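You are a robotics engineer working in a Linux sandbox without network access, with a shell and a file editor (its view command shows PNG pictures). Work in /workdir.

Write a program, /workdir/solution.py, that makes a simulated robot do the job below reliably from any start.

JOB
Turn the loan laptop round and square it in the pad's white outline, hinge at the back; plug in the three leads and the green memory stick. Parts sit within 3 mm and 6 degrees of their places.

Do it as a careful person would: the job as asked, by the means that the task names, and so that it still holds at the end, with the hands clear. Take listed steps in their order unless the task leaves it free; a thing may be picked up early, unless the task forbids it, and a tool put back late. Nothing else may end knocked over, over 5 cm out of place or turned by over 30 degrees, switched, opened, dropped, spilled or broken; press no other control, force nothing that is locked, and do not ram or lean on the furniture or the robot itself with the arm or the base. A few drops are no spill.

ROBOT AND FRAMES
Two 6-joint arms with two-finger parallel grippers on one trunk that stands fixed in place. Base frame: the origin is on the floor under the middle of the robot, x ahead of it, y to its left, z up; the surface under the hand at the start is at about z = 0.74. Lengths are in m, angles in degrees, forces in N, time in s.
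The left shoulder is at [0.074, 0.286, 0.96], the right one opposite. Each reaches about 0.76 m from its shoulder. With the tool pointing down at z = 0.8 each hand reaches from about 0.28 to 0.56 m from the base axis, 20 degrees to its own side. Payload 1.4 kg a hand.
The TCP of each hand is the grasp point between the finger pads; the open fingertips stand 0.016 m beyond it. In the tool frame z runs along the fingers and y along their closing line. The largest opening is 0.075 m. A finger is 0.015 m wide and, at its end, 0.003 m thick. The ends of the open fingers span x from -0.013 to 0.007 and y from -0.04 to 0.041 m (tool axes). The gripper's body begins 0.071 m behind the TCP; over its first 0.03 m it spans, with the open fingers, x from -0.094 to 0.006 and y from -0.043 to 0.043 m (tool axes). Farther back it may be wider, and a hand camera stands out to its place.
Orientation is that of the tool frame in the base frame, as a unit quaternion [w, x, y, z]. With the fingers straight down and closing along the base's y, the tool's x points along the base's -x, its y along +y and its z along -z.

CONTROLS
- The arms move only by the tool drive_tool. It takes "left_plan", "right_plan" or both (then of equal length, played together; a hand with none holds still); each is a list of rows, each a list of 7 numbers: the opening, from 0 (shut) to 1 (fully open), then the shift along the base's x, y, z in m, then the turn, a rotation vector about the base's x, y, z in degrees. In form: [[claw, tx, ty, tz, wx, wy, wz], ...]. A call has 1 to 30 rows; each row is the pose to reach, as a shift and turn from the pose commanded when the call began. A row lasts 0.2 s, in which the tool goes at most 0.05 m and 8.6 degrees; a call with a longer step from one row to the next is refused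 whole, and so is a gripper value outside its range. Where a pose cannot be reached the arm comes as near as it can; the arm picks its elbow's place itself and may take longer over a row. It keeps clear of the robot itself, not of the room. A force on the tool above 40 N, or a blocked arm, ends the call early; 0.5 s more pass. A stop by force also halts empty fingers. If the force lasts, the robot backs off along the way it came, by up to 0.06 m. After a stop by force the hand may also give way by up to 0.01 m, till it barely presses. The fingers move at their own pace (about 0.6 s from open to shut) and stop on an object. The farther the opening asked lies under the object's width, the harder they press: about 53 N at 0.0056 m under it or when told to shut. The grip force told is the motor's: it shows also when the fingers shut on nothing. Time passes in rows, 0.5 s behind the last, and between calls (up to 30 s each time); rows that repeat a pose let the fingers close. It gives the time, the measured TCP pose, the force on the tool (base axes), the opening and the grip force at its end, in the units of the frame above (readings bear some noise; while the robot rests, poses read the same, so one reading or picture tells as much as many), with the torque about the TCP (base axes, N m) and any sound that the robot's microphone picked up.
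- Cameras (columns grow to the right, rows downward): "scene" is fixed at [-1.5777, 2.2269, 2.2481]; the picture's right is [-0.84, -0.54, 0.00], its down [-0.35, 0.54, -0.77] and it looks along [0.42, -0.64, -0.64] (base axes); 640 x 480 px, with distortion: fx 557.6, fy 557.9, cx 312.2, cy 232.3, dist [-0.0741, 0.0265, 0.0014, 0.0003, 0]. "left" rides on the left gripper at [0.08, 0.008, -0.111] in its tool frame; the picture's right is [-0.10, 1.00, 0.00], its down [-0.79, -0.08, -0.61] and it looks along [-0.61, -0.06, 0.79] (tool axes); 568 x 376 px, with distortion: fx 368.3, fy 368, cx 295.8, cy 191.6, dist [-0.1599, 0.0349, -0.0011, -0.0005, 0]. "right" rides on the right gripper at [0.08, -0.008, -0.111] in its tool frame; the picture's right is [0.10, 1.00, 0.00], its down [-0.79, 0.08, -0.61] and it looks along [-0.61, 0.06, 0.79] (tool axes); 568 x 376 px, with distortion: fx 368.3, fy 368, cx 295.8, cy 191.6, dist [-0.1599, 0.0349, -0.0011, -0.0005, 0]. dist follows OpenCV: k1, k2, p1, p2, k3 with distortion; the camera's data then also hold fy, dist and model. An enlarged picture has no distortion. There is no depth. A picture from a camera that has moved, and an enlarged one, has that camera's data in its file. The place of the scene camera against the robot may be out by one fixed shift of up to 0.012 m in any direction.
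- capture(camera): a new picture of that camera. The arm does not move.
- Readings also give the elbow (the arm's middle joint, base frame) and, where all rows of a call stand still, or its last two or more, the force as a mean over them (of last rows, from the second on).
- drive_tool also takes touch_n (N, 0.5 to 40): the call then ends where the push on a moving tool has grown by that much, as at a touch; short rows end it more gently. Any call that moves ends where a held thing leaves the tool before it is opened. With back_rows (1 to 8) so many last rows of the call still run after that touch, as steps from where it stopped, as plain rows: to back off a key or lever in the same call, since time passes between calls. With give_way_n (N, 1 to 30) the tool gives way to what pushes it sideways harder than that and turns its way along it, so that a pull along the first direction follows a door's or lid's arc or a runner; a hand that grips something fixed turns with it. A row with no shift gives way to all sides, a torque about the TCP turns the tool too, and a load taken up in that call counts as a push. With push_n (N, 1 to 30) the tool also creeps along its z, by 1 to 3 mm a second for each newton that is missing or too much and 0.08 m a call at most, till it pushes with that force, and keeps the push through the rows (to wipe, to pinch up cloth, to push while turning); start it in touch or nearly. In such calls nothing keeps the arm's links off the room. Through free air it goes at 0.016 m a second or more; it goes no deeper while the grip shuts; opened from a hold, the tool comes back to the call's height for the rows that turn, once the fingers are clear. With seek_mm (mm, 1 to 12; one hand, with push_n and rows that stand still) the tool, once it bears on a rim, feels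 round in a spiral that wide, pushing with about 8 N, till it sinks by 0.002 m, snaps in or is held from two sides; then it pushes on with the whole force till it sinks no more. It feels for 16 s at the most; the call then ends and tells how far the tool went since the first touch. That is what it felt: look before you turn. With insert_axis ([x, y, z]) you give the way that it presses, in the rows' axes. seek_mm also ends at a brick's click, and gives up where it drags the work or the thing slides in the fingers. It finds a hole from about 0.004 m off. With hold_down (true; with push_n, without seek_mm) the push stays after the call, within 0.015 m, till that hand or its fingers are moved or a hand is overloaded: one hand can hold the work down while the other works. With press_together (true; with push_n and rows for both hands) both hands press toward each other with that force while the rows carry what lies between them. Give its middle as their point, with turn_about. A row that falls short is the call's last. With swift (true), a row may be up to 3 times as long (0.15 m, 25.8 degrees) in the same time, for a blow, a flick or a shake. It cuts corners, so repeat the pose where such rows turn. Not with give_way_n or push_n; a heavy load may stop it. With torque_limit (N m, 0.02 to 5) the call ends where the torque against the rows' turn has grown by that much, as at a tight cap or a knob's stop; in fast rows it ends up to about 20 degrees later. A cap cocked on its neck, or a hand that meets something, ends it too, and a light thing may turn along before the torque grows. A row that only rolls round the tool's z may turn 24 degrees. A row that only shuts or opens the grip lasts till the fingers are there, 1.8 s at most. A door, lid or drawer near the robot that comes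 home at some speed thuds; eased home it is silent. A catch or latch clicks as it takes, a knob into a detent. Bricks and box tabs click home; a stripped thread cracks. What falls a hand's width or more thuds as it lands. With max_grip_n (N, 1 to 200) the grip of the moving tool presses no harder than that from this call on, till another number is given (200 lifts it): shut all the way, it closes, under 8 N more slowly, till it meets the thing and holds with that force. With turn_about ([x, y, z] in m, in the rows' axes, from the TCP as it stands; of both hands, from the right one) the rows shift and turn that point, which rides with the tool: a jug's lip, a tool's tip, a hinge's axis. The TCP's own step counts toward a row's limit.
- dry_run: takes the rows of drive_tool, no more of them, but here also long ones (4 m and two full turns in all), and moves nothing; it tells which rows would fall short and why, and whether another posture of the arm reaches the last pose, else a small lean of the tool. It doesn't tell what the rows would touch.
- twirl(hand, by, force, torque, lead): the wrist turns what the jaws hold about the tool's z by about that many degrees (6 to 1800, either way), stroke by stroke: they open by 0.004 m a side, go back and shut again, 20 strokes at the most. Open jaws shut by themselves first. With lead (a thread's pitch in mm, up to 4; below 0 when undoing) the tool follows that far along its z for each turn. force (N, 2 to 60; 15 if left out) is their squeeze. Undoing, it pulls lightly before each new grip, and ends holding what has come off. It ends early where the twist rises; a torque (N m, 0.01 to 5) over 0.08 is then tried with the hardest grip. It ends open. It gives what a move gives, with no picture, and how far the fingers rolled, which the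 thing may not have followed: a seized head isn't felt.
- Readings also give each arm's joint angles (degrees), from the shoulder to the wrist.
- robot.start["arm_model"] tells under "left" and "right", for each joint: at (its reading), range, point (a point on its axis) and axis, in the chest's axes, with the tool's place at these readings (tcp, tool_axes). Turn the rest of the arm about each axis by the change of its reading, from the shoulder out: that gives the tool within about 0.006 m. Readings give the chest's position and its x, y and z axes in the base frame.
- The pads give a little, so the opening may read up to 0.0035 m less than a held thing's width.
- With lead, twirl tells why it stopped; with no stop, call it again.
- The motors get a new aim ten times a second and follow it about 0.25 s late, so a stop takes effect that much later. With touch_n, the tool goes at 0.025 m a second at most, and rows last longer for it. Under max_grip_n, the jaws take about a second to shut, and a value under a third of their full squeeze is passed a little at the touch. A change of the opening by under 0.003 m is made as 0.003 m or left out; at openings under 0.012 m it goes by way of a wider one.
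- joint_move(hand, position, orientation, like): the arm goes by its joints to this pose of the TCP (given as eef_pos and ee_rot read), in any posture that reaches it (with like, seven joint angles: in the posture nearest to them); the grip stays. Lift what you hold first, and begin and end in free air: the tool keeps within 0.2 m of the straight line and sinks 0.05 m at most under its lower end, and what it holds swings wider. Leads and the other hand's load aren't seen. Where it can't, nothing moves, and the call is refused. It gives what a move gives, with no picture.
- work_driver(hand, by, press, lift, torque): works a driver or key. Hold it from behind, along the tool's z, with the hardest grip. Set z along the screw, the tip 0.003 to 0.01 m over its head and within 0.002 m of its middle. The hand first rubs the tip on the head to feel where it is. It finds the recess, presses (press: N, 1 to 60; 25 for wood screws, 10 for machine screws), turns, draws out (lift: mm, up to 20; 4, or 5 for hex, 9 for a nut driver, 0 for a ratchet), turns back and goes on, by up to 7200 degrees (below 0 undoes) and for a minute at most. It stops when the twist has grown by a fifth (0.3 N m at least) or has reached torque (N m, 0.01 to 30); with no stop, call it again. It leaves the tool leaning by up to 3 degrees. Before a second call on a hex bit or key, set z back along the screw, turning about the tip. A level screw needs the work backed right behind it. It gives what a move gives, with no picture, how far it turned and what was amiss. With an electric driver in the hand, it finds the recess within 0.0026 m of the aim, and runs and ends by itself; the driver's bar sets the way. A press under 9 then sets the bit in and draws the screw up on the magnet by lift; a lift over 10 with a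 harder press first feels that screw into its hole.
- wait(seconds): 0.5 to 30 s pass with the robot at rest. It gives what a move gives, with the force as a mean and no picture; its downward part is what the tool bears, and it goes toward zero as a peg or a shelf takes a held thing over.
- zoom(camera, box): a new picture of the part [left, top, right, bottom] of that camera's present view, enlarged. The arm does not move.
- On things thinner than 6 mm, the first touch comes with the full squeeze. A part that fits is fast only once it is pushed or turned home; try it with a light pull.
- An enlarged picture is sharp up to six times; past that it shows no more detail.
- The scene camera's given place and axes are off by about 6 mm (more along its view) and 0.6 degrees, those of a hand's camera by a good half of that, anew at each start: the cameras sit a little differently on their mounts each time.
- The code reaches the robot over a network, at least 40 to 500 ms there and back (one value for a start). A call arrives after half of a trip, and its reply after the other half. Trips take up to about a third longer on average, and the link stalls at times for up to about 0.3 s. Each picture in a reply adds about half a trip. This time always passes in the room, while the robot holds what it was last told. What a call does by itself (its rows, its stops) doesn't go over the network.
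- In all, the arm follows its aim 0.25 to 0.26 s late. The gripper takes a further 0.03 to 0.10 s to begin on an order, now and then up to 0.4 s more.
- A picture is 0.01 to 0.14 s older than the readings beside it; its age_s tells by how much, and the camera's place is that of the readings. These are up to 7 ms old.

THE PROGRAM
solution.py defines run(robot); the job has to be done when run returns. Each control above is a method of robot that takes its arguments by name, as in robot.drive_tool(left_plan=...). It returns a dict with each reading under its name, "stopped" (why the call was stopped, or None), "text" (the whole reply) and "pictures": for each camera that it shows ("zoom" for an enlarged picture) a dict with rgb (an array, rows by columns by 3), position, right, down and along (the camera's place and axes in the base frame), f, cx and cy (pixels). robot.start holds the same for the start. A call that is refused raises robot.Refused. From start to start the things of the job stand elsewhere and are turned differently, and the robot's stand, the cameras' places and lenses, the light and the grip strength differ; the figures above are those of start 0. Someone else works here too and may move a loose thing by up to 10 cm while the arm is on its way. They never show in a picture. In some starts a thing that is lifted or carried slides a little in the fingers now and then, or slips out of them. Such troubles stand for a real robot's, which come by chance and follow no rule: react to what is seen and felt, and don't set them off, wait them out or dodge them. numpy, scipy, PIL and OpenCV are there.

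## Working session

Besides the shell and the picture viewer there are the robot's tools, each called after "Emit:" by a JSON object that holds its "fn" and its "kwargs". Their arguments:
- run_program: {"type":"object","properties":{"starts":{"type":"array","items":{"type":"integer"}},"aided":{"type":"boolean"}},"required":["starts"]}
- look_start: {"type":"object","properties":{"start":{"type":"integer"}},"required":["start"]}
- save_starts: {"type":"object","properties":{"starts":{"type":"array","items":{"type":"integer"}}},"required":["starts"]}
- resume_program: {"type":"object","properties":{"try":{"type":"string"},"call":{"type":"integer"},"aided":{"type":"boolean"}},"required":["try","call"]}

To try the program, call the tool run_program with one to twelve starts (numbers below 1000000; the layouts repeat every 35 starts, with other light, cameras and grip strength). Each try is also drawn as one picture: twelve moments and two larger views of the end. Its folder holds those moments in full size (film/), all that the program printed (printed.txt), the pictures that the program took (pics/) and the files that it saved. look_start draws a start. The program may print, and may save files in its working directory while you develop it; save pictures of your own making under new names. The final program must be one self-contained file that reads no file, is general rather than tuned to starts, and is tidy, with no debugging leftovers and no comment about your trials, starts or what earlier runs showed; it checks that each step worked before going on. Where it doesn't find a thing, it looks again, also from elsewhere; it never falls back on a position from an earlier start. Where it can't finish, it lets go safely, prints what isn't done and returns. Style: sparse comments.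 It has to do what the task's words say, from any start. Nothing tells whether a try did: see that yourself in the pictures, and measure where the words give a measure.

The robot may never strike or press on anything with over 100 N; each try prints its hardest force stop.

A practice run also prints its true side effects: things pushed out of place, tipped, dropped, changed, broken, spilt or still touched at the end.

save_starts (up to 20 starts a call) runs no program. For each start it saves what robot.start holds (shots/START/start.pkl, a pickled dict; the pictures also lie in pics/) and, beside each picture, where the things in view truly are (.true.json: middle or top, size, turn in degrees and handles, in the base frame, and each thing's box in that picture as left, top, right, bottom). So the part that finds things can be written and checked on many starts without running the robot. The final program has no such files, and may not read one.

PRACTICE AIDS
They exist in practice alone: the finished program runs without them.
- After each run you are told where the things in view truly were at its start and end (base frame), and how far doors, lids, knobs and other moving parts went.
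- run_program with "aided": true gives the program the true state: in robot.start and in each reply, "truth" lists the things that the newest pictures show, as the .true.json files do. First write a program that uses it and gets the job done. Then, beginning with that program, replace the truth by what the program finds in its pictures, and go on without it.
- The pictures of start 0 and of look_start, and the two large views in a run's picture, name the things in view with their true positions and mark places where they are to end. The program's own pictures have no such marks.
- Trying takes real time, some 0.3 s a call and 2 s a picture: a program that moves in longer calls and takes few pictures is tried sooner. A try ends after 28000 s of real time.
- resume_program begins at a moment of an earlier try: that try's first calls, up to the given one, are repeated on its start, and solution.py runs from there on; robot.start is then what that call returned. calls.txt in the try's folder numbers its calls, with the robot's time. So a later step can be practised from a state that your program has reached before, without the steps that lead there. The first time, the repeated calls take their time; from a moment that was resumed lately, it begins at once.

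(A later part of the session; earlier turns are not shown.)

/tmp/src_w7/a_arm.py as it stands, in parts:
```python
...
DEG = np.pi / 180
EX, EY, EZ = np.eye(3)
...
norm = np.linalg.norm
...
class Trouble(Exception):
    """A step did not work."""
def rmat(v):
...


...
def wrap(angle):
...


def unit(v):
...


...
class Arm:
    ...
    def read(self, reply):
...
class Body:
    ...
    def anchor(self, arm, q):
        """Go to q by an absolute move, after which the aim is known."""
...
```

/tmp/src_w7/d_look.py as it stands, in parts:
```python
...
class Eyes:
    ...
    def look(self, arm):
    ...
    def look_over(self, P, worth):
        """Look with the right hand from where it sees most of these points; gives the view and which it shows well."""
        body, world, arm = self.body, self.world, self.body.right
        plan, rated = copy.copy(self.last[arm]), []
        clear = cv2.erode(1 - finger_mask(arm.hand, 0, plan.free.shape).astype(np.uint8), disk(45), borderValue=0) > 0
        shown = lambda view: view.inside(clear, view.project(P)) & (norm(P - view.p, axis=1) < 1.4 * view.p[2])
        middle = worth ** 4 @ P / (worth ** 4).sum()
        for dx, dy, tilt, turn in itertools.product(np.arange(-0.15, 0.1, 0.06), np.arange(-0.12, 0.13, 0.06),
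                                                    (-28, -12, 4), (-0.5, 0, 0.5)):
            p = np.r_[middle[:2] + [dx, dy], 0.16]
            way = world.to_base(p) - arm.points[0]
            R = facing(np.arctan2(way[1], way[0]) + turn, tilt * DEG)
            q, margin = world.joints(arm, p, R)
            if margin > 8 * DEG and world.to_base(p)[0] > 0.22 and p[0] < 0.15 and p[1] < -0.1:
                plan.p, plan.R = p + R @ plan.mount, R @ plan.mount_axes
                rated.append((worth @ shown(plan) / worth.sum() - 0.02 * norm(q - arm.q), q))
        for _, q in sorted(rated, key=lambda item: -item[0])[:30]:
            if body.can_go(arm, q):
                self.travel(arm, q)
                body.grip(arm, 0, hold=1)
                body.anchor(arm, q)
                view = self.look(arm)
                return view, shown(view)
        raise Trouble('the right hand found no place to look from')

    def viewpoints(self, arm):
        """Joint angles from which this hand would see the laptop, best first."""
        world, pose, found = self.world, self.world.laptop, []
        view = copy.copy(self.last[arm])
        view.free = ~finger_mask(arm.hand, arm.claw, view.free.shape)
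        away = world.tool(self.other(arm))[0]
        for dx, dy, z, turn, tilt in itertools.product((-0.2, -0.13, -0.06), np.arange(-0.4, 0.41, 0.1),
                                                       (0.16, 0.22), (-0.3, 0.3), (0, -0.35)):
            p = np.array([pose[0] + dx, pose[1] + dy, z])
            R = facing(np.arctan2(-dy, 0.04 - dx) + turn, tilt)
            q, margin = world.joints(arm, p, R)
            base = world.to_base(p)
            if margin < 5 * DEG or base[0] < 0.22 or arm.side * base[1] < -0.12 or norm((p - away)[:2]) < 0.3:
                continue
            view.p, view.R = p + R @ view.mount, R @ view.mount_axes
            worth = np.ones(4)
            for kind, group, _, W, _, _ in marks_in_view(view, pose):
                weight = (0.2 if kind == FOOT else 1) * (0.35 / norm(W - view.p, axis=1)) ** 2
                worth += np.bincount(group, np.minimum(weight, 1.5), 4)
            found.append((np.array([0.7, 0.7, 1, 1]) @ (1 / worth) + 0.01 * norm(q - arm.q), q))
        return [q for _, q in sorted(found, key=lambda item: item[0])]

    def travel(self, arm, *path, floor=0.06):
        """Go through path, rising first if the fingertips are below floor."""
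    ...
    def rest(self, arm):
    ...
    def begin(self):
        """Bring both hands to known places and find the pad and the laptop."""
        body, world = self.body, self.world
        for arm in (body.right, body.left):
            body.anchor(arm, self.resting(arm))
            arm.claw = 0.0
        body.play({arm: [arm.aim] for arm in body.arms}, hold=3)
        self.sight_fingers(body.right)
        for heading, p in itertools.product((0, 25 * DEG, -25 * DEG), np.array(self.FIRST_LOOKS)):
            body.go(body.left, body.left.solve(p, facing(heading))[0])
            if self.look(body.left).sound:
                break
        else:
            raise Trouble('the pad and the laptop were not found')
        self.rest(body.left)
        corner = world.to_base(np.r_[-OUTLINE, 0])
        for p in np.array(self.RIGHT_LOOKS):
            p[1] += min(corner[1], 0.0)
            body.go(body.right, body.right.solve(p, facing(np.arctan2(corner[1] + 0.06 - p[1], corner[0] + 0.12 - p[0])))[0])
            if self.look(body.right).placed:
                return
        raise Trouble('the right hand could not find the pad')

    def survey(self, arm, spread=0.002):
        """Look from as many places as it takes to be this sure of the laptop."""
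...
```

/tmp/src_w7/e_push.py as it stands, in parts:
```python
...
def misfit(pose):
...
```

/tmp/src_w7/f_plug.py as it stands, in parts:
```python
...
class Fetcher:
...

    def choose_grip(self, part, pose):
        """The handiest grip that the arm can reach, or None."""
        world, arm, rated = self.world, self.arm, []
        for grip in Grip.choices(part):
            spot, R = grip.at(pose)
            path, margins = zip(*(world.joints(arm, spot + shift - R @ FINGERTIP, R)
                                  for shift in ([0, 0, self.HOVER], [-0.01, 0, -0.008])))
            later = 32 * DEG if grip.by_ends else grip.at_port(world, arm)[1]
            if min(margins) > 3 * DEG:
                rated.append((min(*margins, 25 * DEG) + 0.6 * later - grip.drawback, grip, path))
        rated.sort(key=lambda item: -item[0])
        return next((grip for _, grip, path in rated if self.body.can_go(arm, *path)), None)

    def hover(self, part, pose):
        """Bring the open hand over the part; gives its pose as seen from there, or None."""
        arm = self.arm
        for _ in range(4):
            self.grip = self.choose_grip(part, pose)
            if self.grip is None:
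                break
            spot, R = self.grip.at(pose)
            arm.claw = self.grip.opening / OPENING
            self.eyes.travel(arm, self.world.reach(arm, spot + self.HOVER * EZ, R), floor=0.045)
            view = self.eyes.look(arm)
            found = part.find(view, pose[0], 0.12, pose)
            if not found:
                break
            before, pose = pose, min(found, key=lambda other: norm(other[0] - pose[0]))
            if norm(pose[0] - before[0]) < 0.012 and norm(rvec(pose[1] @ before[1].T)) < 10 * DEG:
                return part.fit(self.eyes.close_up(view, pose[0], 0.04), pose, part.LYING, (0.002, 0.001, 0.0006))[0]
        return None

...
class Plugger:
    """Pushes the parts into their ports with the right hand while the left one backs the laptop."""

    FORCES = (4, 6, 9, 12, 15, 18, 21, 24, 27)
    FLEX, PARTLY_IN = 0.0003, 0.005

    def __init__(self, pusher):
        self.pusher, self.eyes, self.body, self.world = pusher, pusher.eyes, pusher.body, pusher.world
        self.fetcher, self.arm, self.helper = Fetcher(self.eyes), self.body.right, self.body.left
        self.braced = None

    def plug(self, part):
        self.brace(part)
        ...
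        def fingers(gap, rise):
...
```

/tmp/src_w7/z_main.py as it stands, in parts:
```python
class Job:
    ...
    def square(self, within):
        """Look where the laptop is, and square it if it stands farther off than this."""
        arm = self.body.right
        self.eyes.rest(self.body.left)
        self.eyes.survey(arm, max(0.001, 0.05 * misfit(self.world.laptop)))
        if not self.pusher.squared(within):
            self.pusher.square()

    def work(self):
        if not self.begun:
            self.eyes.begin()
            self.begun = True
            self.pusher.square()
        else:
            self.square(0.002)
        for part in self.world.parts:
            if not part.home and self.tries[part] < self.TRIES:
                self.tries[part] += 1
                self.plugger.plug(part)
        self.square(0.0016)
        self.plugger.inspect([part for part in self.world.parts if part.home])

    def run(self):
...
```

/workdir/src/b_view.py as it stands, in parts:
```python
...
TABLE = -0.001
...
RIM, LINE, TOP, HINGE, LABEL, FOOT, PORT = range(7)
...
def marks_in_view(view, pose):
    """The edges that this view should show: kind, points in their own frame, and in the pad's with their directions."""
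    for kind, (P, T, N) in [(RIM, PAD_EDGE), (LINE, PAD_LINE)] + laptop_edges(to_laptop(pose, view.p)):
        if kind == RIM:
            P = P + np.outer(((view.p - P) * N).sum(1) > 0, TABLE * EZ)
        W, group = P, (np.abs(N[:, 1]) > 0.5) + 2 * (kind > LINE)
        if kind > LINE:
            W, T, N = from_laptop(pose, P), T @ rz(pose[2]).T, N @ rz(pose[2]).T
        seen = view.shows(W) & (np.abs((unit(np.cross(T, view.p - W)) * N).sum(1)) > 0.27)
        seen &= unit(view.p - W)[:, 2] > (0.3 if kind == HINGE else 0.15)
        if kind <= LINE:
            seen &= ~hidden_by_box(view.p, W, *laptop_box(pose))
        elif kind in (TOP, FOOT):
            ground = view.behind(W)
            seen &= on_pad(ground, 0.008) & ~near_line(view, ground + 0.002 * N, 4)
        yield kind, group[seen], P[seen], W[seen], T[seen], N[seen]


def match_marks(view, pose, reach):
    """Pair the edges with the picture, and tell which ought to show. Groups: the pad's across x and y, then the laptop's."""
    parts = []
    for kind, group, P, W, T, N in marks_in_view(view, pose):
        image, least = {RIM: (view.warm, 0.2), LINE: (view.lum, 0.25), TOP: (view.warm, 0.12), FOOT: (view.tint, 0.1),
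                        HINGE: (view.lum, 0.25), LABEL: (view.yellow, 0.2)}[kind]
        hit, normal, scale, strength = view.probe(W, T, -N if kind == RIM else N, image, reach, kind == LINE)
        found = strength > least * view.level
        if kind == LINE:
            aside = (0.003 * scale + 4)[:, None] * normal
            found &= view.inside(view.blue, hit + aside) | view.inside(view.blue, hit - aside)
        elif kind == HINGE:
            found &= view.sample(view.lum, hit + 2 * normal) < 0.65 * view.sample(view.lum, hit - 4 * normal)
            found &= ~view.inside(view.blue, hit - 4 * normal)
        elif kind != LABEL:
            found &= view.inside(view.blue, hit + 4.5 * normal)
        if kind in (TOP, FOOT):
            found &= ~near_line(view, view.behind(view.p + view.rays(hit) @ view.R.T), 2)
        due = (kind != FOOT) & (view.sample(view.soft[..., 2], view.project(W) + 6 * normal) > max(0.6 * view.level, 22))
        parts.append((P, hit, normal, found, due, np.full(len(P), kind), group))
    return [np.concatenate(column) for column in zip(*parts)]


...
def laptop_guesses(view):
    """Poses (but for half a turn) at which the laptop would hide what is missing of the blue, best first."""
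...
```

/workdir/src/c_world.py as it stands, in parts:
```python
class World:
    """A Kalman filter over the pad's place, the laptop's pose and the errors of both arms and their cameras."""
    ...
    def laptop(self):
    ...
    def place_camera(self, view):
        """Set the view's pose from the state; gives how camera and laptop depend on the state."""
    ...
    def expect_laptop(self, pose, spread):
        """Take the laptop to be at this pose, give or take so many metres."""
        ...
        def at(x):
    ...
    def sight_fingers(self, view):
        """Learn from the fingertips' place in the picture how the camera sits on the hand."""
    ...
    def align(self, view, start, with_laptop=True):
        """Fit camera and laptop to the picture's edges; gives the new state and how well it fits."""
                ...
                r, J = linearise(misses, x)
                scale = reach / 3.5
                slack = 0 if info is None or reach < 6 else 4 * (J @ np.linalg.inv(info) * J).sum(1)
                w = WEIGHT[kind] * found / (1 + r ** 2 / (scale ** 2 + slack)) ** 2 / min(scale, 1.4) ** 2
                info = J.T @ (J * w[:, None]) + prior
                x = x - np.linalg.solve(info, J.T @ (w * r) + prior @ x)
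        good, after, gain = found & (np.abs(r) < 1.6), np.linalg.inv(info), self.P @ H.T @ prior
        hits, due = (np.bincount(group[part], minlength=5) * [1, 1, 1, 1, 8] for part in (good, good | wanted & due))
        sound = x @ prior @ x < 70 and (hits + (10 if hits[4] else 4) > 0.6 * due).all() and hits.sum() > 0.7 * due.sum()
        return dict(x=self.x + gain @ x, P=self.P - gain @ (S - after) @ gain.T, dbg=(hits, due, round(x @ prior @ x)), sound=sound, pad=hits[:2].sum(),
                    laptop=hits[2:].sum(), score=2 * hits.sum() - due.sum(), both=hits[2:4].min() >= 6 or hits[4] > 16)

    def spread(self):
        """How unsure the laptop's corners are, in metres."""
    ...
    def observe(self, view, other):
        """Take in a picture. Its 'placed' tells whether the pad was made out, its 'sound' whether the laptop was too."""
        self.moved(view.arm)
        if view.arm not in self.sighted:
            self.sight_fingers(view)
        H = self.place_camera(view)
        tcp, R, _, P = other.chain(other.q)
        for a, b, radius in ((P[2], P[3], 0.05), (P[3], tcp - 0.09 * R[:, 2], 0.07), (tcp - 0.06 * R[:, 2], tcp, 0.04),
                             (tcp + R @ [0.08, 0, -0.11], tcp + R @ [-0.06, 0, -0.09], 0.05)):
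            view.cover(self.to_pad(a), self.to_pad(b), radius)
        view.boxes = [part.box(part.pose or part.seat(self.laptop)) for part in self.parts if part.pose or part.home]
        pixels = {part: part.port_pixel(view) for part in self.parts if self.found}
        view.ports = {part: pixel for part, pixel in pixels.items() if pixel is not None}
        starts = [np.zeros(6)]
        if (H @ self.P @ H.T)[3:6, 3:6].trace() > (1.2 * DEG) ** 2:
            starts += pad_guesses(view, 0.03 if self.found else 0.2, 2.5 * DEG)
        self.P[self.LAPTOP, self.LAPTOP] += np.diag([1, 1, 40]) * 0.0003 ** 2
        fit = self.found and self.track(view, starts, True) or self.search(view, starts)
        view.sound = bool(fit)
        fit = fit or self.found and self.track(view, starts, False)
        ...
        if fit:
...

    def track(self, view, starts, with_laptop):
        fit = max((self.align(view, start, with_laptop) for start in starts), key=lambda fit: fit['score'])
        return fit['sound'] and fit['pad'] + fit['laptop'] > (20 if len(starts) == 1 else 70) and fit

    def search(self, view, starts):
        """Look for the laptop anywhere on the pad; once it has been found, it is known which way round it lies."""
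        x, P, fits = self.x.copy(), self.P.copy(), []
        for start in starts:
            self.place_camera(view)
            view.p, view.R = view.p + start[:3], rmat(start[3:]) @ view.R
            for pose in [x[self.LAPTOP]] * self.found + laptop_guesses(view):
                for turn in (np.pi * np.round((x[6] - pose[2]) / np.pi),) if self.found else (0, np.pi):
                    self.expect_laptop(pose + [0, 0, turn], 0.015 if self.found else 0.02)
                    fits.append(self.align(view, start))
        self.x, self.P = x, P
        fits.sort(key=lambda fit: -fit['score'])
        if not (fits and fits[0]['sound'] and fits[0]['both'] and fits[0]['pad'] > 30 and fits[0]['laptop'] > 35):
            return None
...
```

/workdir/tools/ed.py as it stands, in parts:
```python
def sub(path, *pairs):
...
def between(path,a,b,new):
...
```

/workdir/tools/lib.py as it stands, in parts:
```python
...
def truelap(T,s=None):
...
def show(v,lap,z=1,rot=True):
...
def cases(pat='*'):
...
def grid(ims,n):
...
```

```bash
cd /workdir; cat > /tmp/t.py <<'E'
from lib import *
ims=[]
al=World.align; L=[]
def f(s,v,start,wl=True):
    r=al(s,v,start,wl); L.append(r); return r
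World.align=f
for pat,idx in (('029_start49',(214,)),('029_start52',(300,)),('029_start54',(99,)),('029_start65',(96,190,245)),('030_start117',(163,224)),('030_start82',(167,)),('030_start95',(74,)),('030_start130',(133,)),('030_start131',(92,))):
  for o,make in cases(pat):
    if o['i'] in idx:
        L.clear(); w,v,other=make(); w.observe(v,other); r=L[0]; print(pat,o['i'],*r['dbg'],round(v.grey_hue,2),round(v.pad_hue,2),round(v.level))
        w.x=r['x']; w.place_camera(v); im=show(v,w.laptop,0.93); cv2.putText(im,f"{o['i']} {v.sound}",(3,18),0,0.6,(0,255,255),2); ims.append(im)
cv2.imwrite('/tmp/a.png',grid(ims,3))
E
./py /tmp/t.py
```

```text
029_start49 214 [45 58 13  1  0] [55 58 39  1  0] 0 -0.35 0.07 50
029_start52 300 [34 10  0  0 16] [34 36  0  1 16] 4 -0.19 0.21 52
029_start54 99 [26 21  0  0  0] [53 24  0  0  0] 2 -0.28 0.08 53
029_start65 96 [ 0 24  0  0  0] [10 24  0  0  0] 0 -0.2 0.19 63
029_start65 190 [ 2 44  0  0  0] [10 48  0  0  0] 1 -0.19 0.3 56
029_start65 245 [ 0 29  0  0  0] [ 7 31  0  0  0] 2 -0.19 0.23 48
030_start117 163 [ 0 38  0  0  0] [15 39  0  0  0] 4 -0.21 0.29 46
030_start117 224 [45  0  0  0  0] [47 23  3  0  0] 2 -0.2 0.21 51
030_start82 167 [ 5 27  0  0  0] [15 31  0  0  0] 1 -0.34 0.1 40
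030_start95 74 [57 65  0  0  0] [57 88 17 43  0] 5 -0.31 0.18 49
030_start130 133 [63 63 23 72  0] [65 67 35 80  0] 1 -0.34 0.14 63
030_start131 92 [ 0 37  0  0 16] [32 37  0  0 16] 1 -0.31 0.07 53
```

View /tmp/a.png

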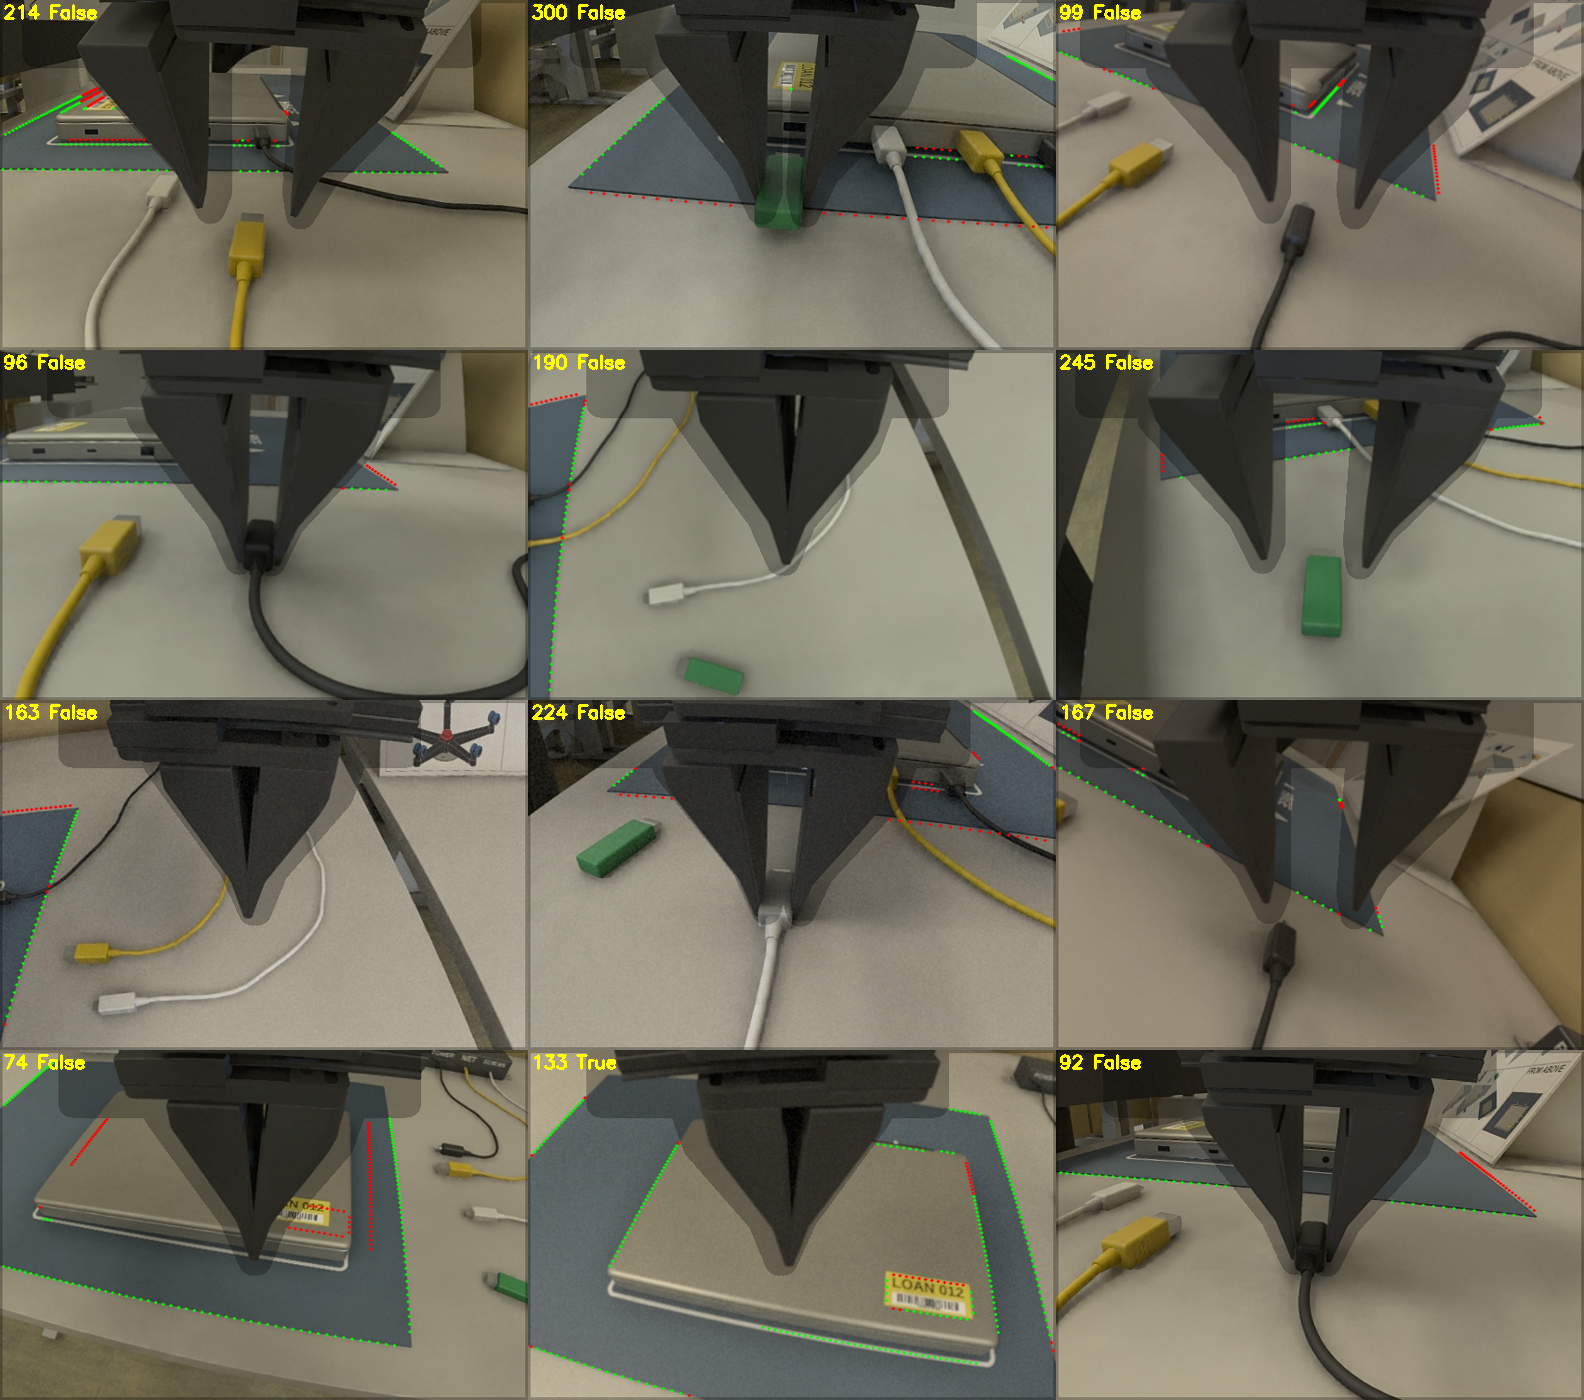

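```bash
cd /workdir; cat > /tmp/e.py <<'E'
from ed import *
sub('src/c_world.py',
 ("        fit = self.found and self.track(view, starts, True) or self.search(view, starts)\n",
  "        fit = self.found and self.track(view, starts, True) or self.search(view, starts)\n"),
 ("hits.sum() > 0.7 * due.sum()","hits.sum() > (0.6 if hits[4] else 0.7) * due.sum()"),
)
between('src/c_world.py','    def track(self','    def search(self','''    def track(self, view, starts, with_laptop):
        """Fit the picture from where things are expected, if need be with more play in the joints."""
        P, joints = self.P, np.arange(6, 12) + self.at[view.arm]
        for play in (0, 3 * self.PLAY):
            self.P = P.copy()
            self.P[joints, joints] += play ** 2
            fit = max((self.align(view, start, with_laptop) for start in starts), key=lambda fit: fit['score'])
            self.P = P
            if fit['sound'] and fit['pad'] + fit['laptop'] > (20 if len(starts) == 1 else 70):
                return fit
        return None

''')
between('src/c_world.py','    def search(self','        self.x, self.P = x, P\n','''    def search(self, view, starts):
        """Look for the laptop anywhere on the pad; once it has been found, it is known roughly which way round it lies."""
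        x, P, fits = self.x.copy(), self.P.copy(), []
        for start in starts:
            self.place_camera(view)
            view.p, view.R = view.p + start[:3], rmat(start[3:]) @ view.R
            poses = [pose + [0, 0, turn] for pose in laptop_guesses(view) for turn in (0, np.pi)] if view.p[2] > 0.18 else []
            if self.found:
                poses = [x[self.LAPTOP]] + [pose for pose in poses if abs(wrap(pose[2] - x[6])) < 60 * DEG]
            for pose in poses:
                self.expect_laptop(pose, 0.015 if self.found else 0.02)
                fits.append(self.align(view, start))
''')
sub('src/d_look.py',
 ("np.arange(-0.15, 0.1, 0.06), np.arange(-0.12, 0.13, 0.06),\n                                                    (-28, -12, 4), (-0.5, 0, 0.5)):",
  "np.arange(-0.27, 0.1, 0.06), np.arange(-0.12, 0.13, 0.06),\n                                                    (-28, -12, 4, 20), (-0.5, 0, 0.5)):"),
 ("(-0.2, -0.13, -0.06), np.arange(-0.4, 0.41, 0.1),","(-0.2, -0.13, -0.06, 0.01), np.arange(-0.4, 0.41, 0.1),"),
 ('''        """Bring both hands to known places and find the pad and the laptop."""
        body, world = self.body, self.world
''','''        """Bring both hands to known places and shut them."""
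        body = self.body
'''),
 ("        self.sight_fingers(body.right)\n",'''        self.sight_fingers(body.right)

    def locate(self):
        """Find the pad and the laptop afresh, first with the left hand's camera, then with the right one's."""
        body, world = self.body, self.world
        world.found = False
        for arm in (body.right, body.left):
            self.rest(arm)
            arm.claw = 0.0
'''),
)
sub('src/f_plug.py',
 ("FLEX, PARTLY_IN = 0.0003, 0.005","FLEX, PARTLY_IN = 0.0003, 0.0035"),
 ("""                                  for shift in ([0, 0, self.HOVER], [-0.01, 0, -0.008])))""",
  """                                  for shift in (self.lift(R), [-0.01, 0, -0.008])))"""),
 ("    def choose_grip(self",'''    def lift(self, R):
        """The way up from a part that keeps it midway between the fingers."""
        return self.HOVER * unit(EZ - R[2, 1] * R[:, 1])

    def choose_grip(self'''),
 ("spot + self.HOVER * EZ, R), floor","spot + self.lift(R), R), floor"),
)
E
./py /tmp/e.py; sed -n '/def begin/,$p' src/d_look.py
```

```text
    def begin(self):
        """Bring both hands to known places and shut them."""
        body = self.body
        for arm in (body.right, body.left):
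            body.anchor(arm, self.resting(arm))
            arm.claw = 0.0
        body.play({arm: [arm.aim] for arm in body.arms}, hold=3)
        self.sight_fingers(body.right)

    def locate(self):
        """Find the pad and the laptop afresh, first with the left hand's camera, then with the right one's."""
        body, world = self.body, self.world
        world.found = False
        for arm in (body.right, body.left):
            self.rest(arm)
            arm.claw = 0.0
        for heading, p in itertools.product((0, 25 * DEG, -25 * DEG), np.array(self.FIRST_LOOKS)):
            body.go(body.left, body.left.solve(p, facing(heading))[0])
            if self.look(body.left).sound:
                break
        else:
            raise Trouble('the pad and the laptop were not found')
        self.rest(body.left)
        corner = world.to_base(np.r_[-OUTLINE, 0])
        for p in np.array(self.RIGHT_LOOKS):
            p[1] += min(corner[1], 0.0)
            body.go(body.right, body.right.solve(p, facing(np.arctan2(corner[1] + 0.06 - p[1], corner[0] + 0.12 - p[0])))[0])
            if self.look(body.right).placed:
                return
        raise Trouble('the right hand could not find the pad')

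    def survey(self, arm, spread=0.002):
        """Look from as many places as it takes to be this sure of the laptop."""
        tried = []
        for _ in range(6):
            fresh = [q for q in self.viewpoints(arm) if all(norm(q - old) > 30 * DEG for old in tried)]
            if not fresh:
                break
            tried.append(fresh[0])
            self.travel(arm, fresh[0])
            self.body.anchor(arm, fresh[0])
            if self.look(arm).sound:
                if self.world.spread() < spread:
                    return
                spread *= 1.5
            elif len(tried) > 1:
                self.world.expect_laptop(self.world.laptop, 0.015)
        raise Trouble('the laptop could not be seen well enough')
```

```bash
cd /workdir; cat > /tmp/e.py <<'E'
from ed import *
between('src/d_look.py','    def survey(self',None,'''    def survey(self, first, spread):
        """Look from as many places as it takes to be this sure of the laptop, if need be with the other hand too."""
        for arm in (first, self.other(first)):
            self.rest(self.other(arm))
            arm.claw, tried = 0.0, []
            for _ in range(4):
                fresh = [q for q in self.viewpoints(arm) if all(norm(q - old) > 30 * DEG for old in tried)]
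                if not fresh:
                    break
                tried.append(fresh[0])
                self.travel(arm, fresh[0])
                self.body.anchor(arm, fresh[0])
                if self.look(arm).sound:
                    if self.world.spread() < spread:
                        return
                    spread *= 1.5
                elif len(tried) > 1:
                    self.world.expect_laptop(self.world.laptop, 0.015)
        self.world.found = False
        raise Trouble('the laptop could not be seen well enough')
''')
sub('src/z_main.py',
 ('''        arm = self.body.right
        self.eyes.rest(self.body.left)
        self.eyes.survey(arm, max''','''        self.eyes.survey(self.body.right, max'''),
 ('''            self.begun = True
            self.pusher.square()
        else:
            self.square(0.002)
''','''            self.begun = True
        if self.world.found:
            self.square(0.002)
        else:
            self.eyes.locate()
            self.pusher.square()
'''),
 ("        self.square(0.0016)\n","        self.square(0.0016)\n        self.eyes.rest(self.body.left)\n"),
)
E
./py /tmp/e.py; cat > /tmp/seq.py <<'E'
from lib import *
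import collections
S=collections.Counter(); E=[]; D=[]; rng=np.random.default_rng(0); last=None
for o,make in cases(sys.argv[1]):
    if o['run']=='030_start96' and o['i']>660: continue
    w,v,other=make(); s=int(o['run'][9:]); T=o['T']; e=t=None
    if last and last[0]==o['run']:
        w.x,w.P,w.found=last[1].x.copy(),last[1].P.copy(),last[1].found; w.sighted=set(last[1].sighted); w.seen_at=dict(last[1].seen_at)
    if 'loan laptop' in T and 'loan laptop lid' in T:
        t=truelap(T.values(),s)
        if w.found and last[2] is not None and misfit(t-last[2])>0.0015:
            d=min(misfit(t-last[2]),0.13); w.expect_laptop(t+rng.normal(size=3)*[1,1,6]*(0.0005+0.05*d),0.001+0.12*d)
    t0=time.process_time(); w.observe(v,other); D.append(time.process_time()-t0)
    last=(o['run'],w,t if t is not None else last[2] if last and last[0]==o['run'] else None)
    if t is not None and v.sound: e=np.r_[(w.laptop-t)[:2]*1000,wrap(w.laptop[2]-t[2])/DEG]; E.append(e)
    bad=e is not None and (norm(e[:2])>3 or abs(e[2])>1.6)
    S[(int(o['res'][0]),int(v.sound))]+=1
    if bad or not v.sound and (o['want'] or o['res'][0]): print(o['run'],o['i'],o['hand'],o['want'] and o['want'][0],o['res'],'->',v.sound,v.placed,len(v.ports),e,'z',round(v.p[2],2),flush=True)
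print(S, np.round(np.median(E,0),2).tolist(), np.round(np.median(np.abs(E),0),2).tolist(),np.mean(D),np.max(D))
E
(./py /tmp/seq.py '029*' > /tmp/ev1.txt 2>&1 &) ; ./py /tmp/seq.py '030*' > /tmp/ev2.txt 2>&1; sleep 5; cat /tmp/ev1.txt /tmp/ev2.txt
```

```text
029_start49 214 right None (True, True, []) -> False True 0 None z 0.1
Counter({(1, 1): 504, (0, 1): 24, (0, 0): 11, (1, 0): 1}) [-0.01, -0.45, 0.03] [0.37, 0.54, 0.2] 0.09844482577592602 1.2150181299999998
030_start43 241 right None (True, True, []) -> False True 0 None z 0.29
Counter({(1, 1): 480, (0, 1): 98, (0, 0): 20, (1, 0): 1}) [0.1, -0.36, -0.0] [0.28, 0.47, 0.16] 0.09776064351585982 1.178331914000001
```

```bash
cd /workdir; grep -n "TABLE \* EZ\|dbg=" src/*.py; cp src/b_view.py /tmp/keep.py
python3 - <<'E'
s=open('/workdir/src/b_view.py').read()
s=s.replace("        due = (kind != FOOT)","        if kind == RIM:\n            hit = hit - float(__import__('os').environ.get('B', 0)) * normal\n        due = (kind != FOOT)")
open('/workdir/src/b_view.py','w').write(s)
E
(B=0.3 ./py /tmp/seq.py '029*' > /tmp/ev1.txt 2>&1 &) ; B=0.6 ./py /tmp/seq.py '029*' > /tmp/ev2.txt 2>&1; sleep 5; cat /tmp/ev1.txt /tmp/ev2.txt; cp /tmp/keep.py src/b_view.py
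```

```text
src/b_view.py:253:            P = P + np.outer(((view.p - P) * N).sum(1) > 0, TABLE * EZ)
src/c_world.py:145:        return dict(x=self.x + gain @ x, P=self.P - gain @ (S - after) @ gain.T, dbg=(hits, due, round(x @ prior @ x)), sound=sound, pad=hits[:2].sum(),
029_start49 214 right None (True, True, []) -> False True 0 None z 0.1
Counter({(1, 1): 504, (0, 1): 24, (0, 0): 11, (1, 0): 1}) [0.06, -0.41, 0.02] [0.36, 0.52, 0.2] 0.1103030947648148 1.352624499
Counter({(1, 1): 505, (0, 1): 24, (0, 0): 11}) [0.1, -0.37, 0.01] [0.38, 0.51, 0.2] 0.10960891854629619 1.526647789
```

```bash
cd /workdir; python3 - <<'E'
s=open('/workdir/src/b_view.py').read()
s=s.replace("> 0, TABLE * EZ)","> 0, float(__import__('os').environ.get('B', 1)) * TABLE * EZ)")
open('/workdir/src/b_view.py','w').write(s)
E
(B=0 ./py /tmp/seq.py '029*' > /tmp/ev1.txt 2>&1 &) ; B=0.5 ./py /tmp/seq.py '029*' > /tmp/ev2.txt 2>&1; sleep 5; cat /tmp/ev1.txt /tmp/ev2.txt; cp /tmp/keep.py src/b_view.py
```

```text
029_start49 214 right None (True, True, []) -> False True 0 None z 0.1
Counter({(1, 1): 504, (0, 1): 24, (0, 0): 11, (1, 0): 1}) [-0.05, 0.11, 0.03] [0.39, 0.32, 0.19] 0.11062708613518536 1.345886987
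029_start49 214 right None (True, True, []) -> False True 0 None z 0.1
Counter({(1, 1): 504, (0, 1): 24, (0, 0): 11, (1, 0): 1}) [0.0, -0.22, 0.03] [0.38, 0.41, 0.2] 0.11059828412962955 1.399206157
```

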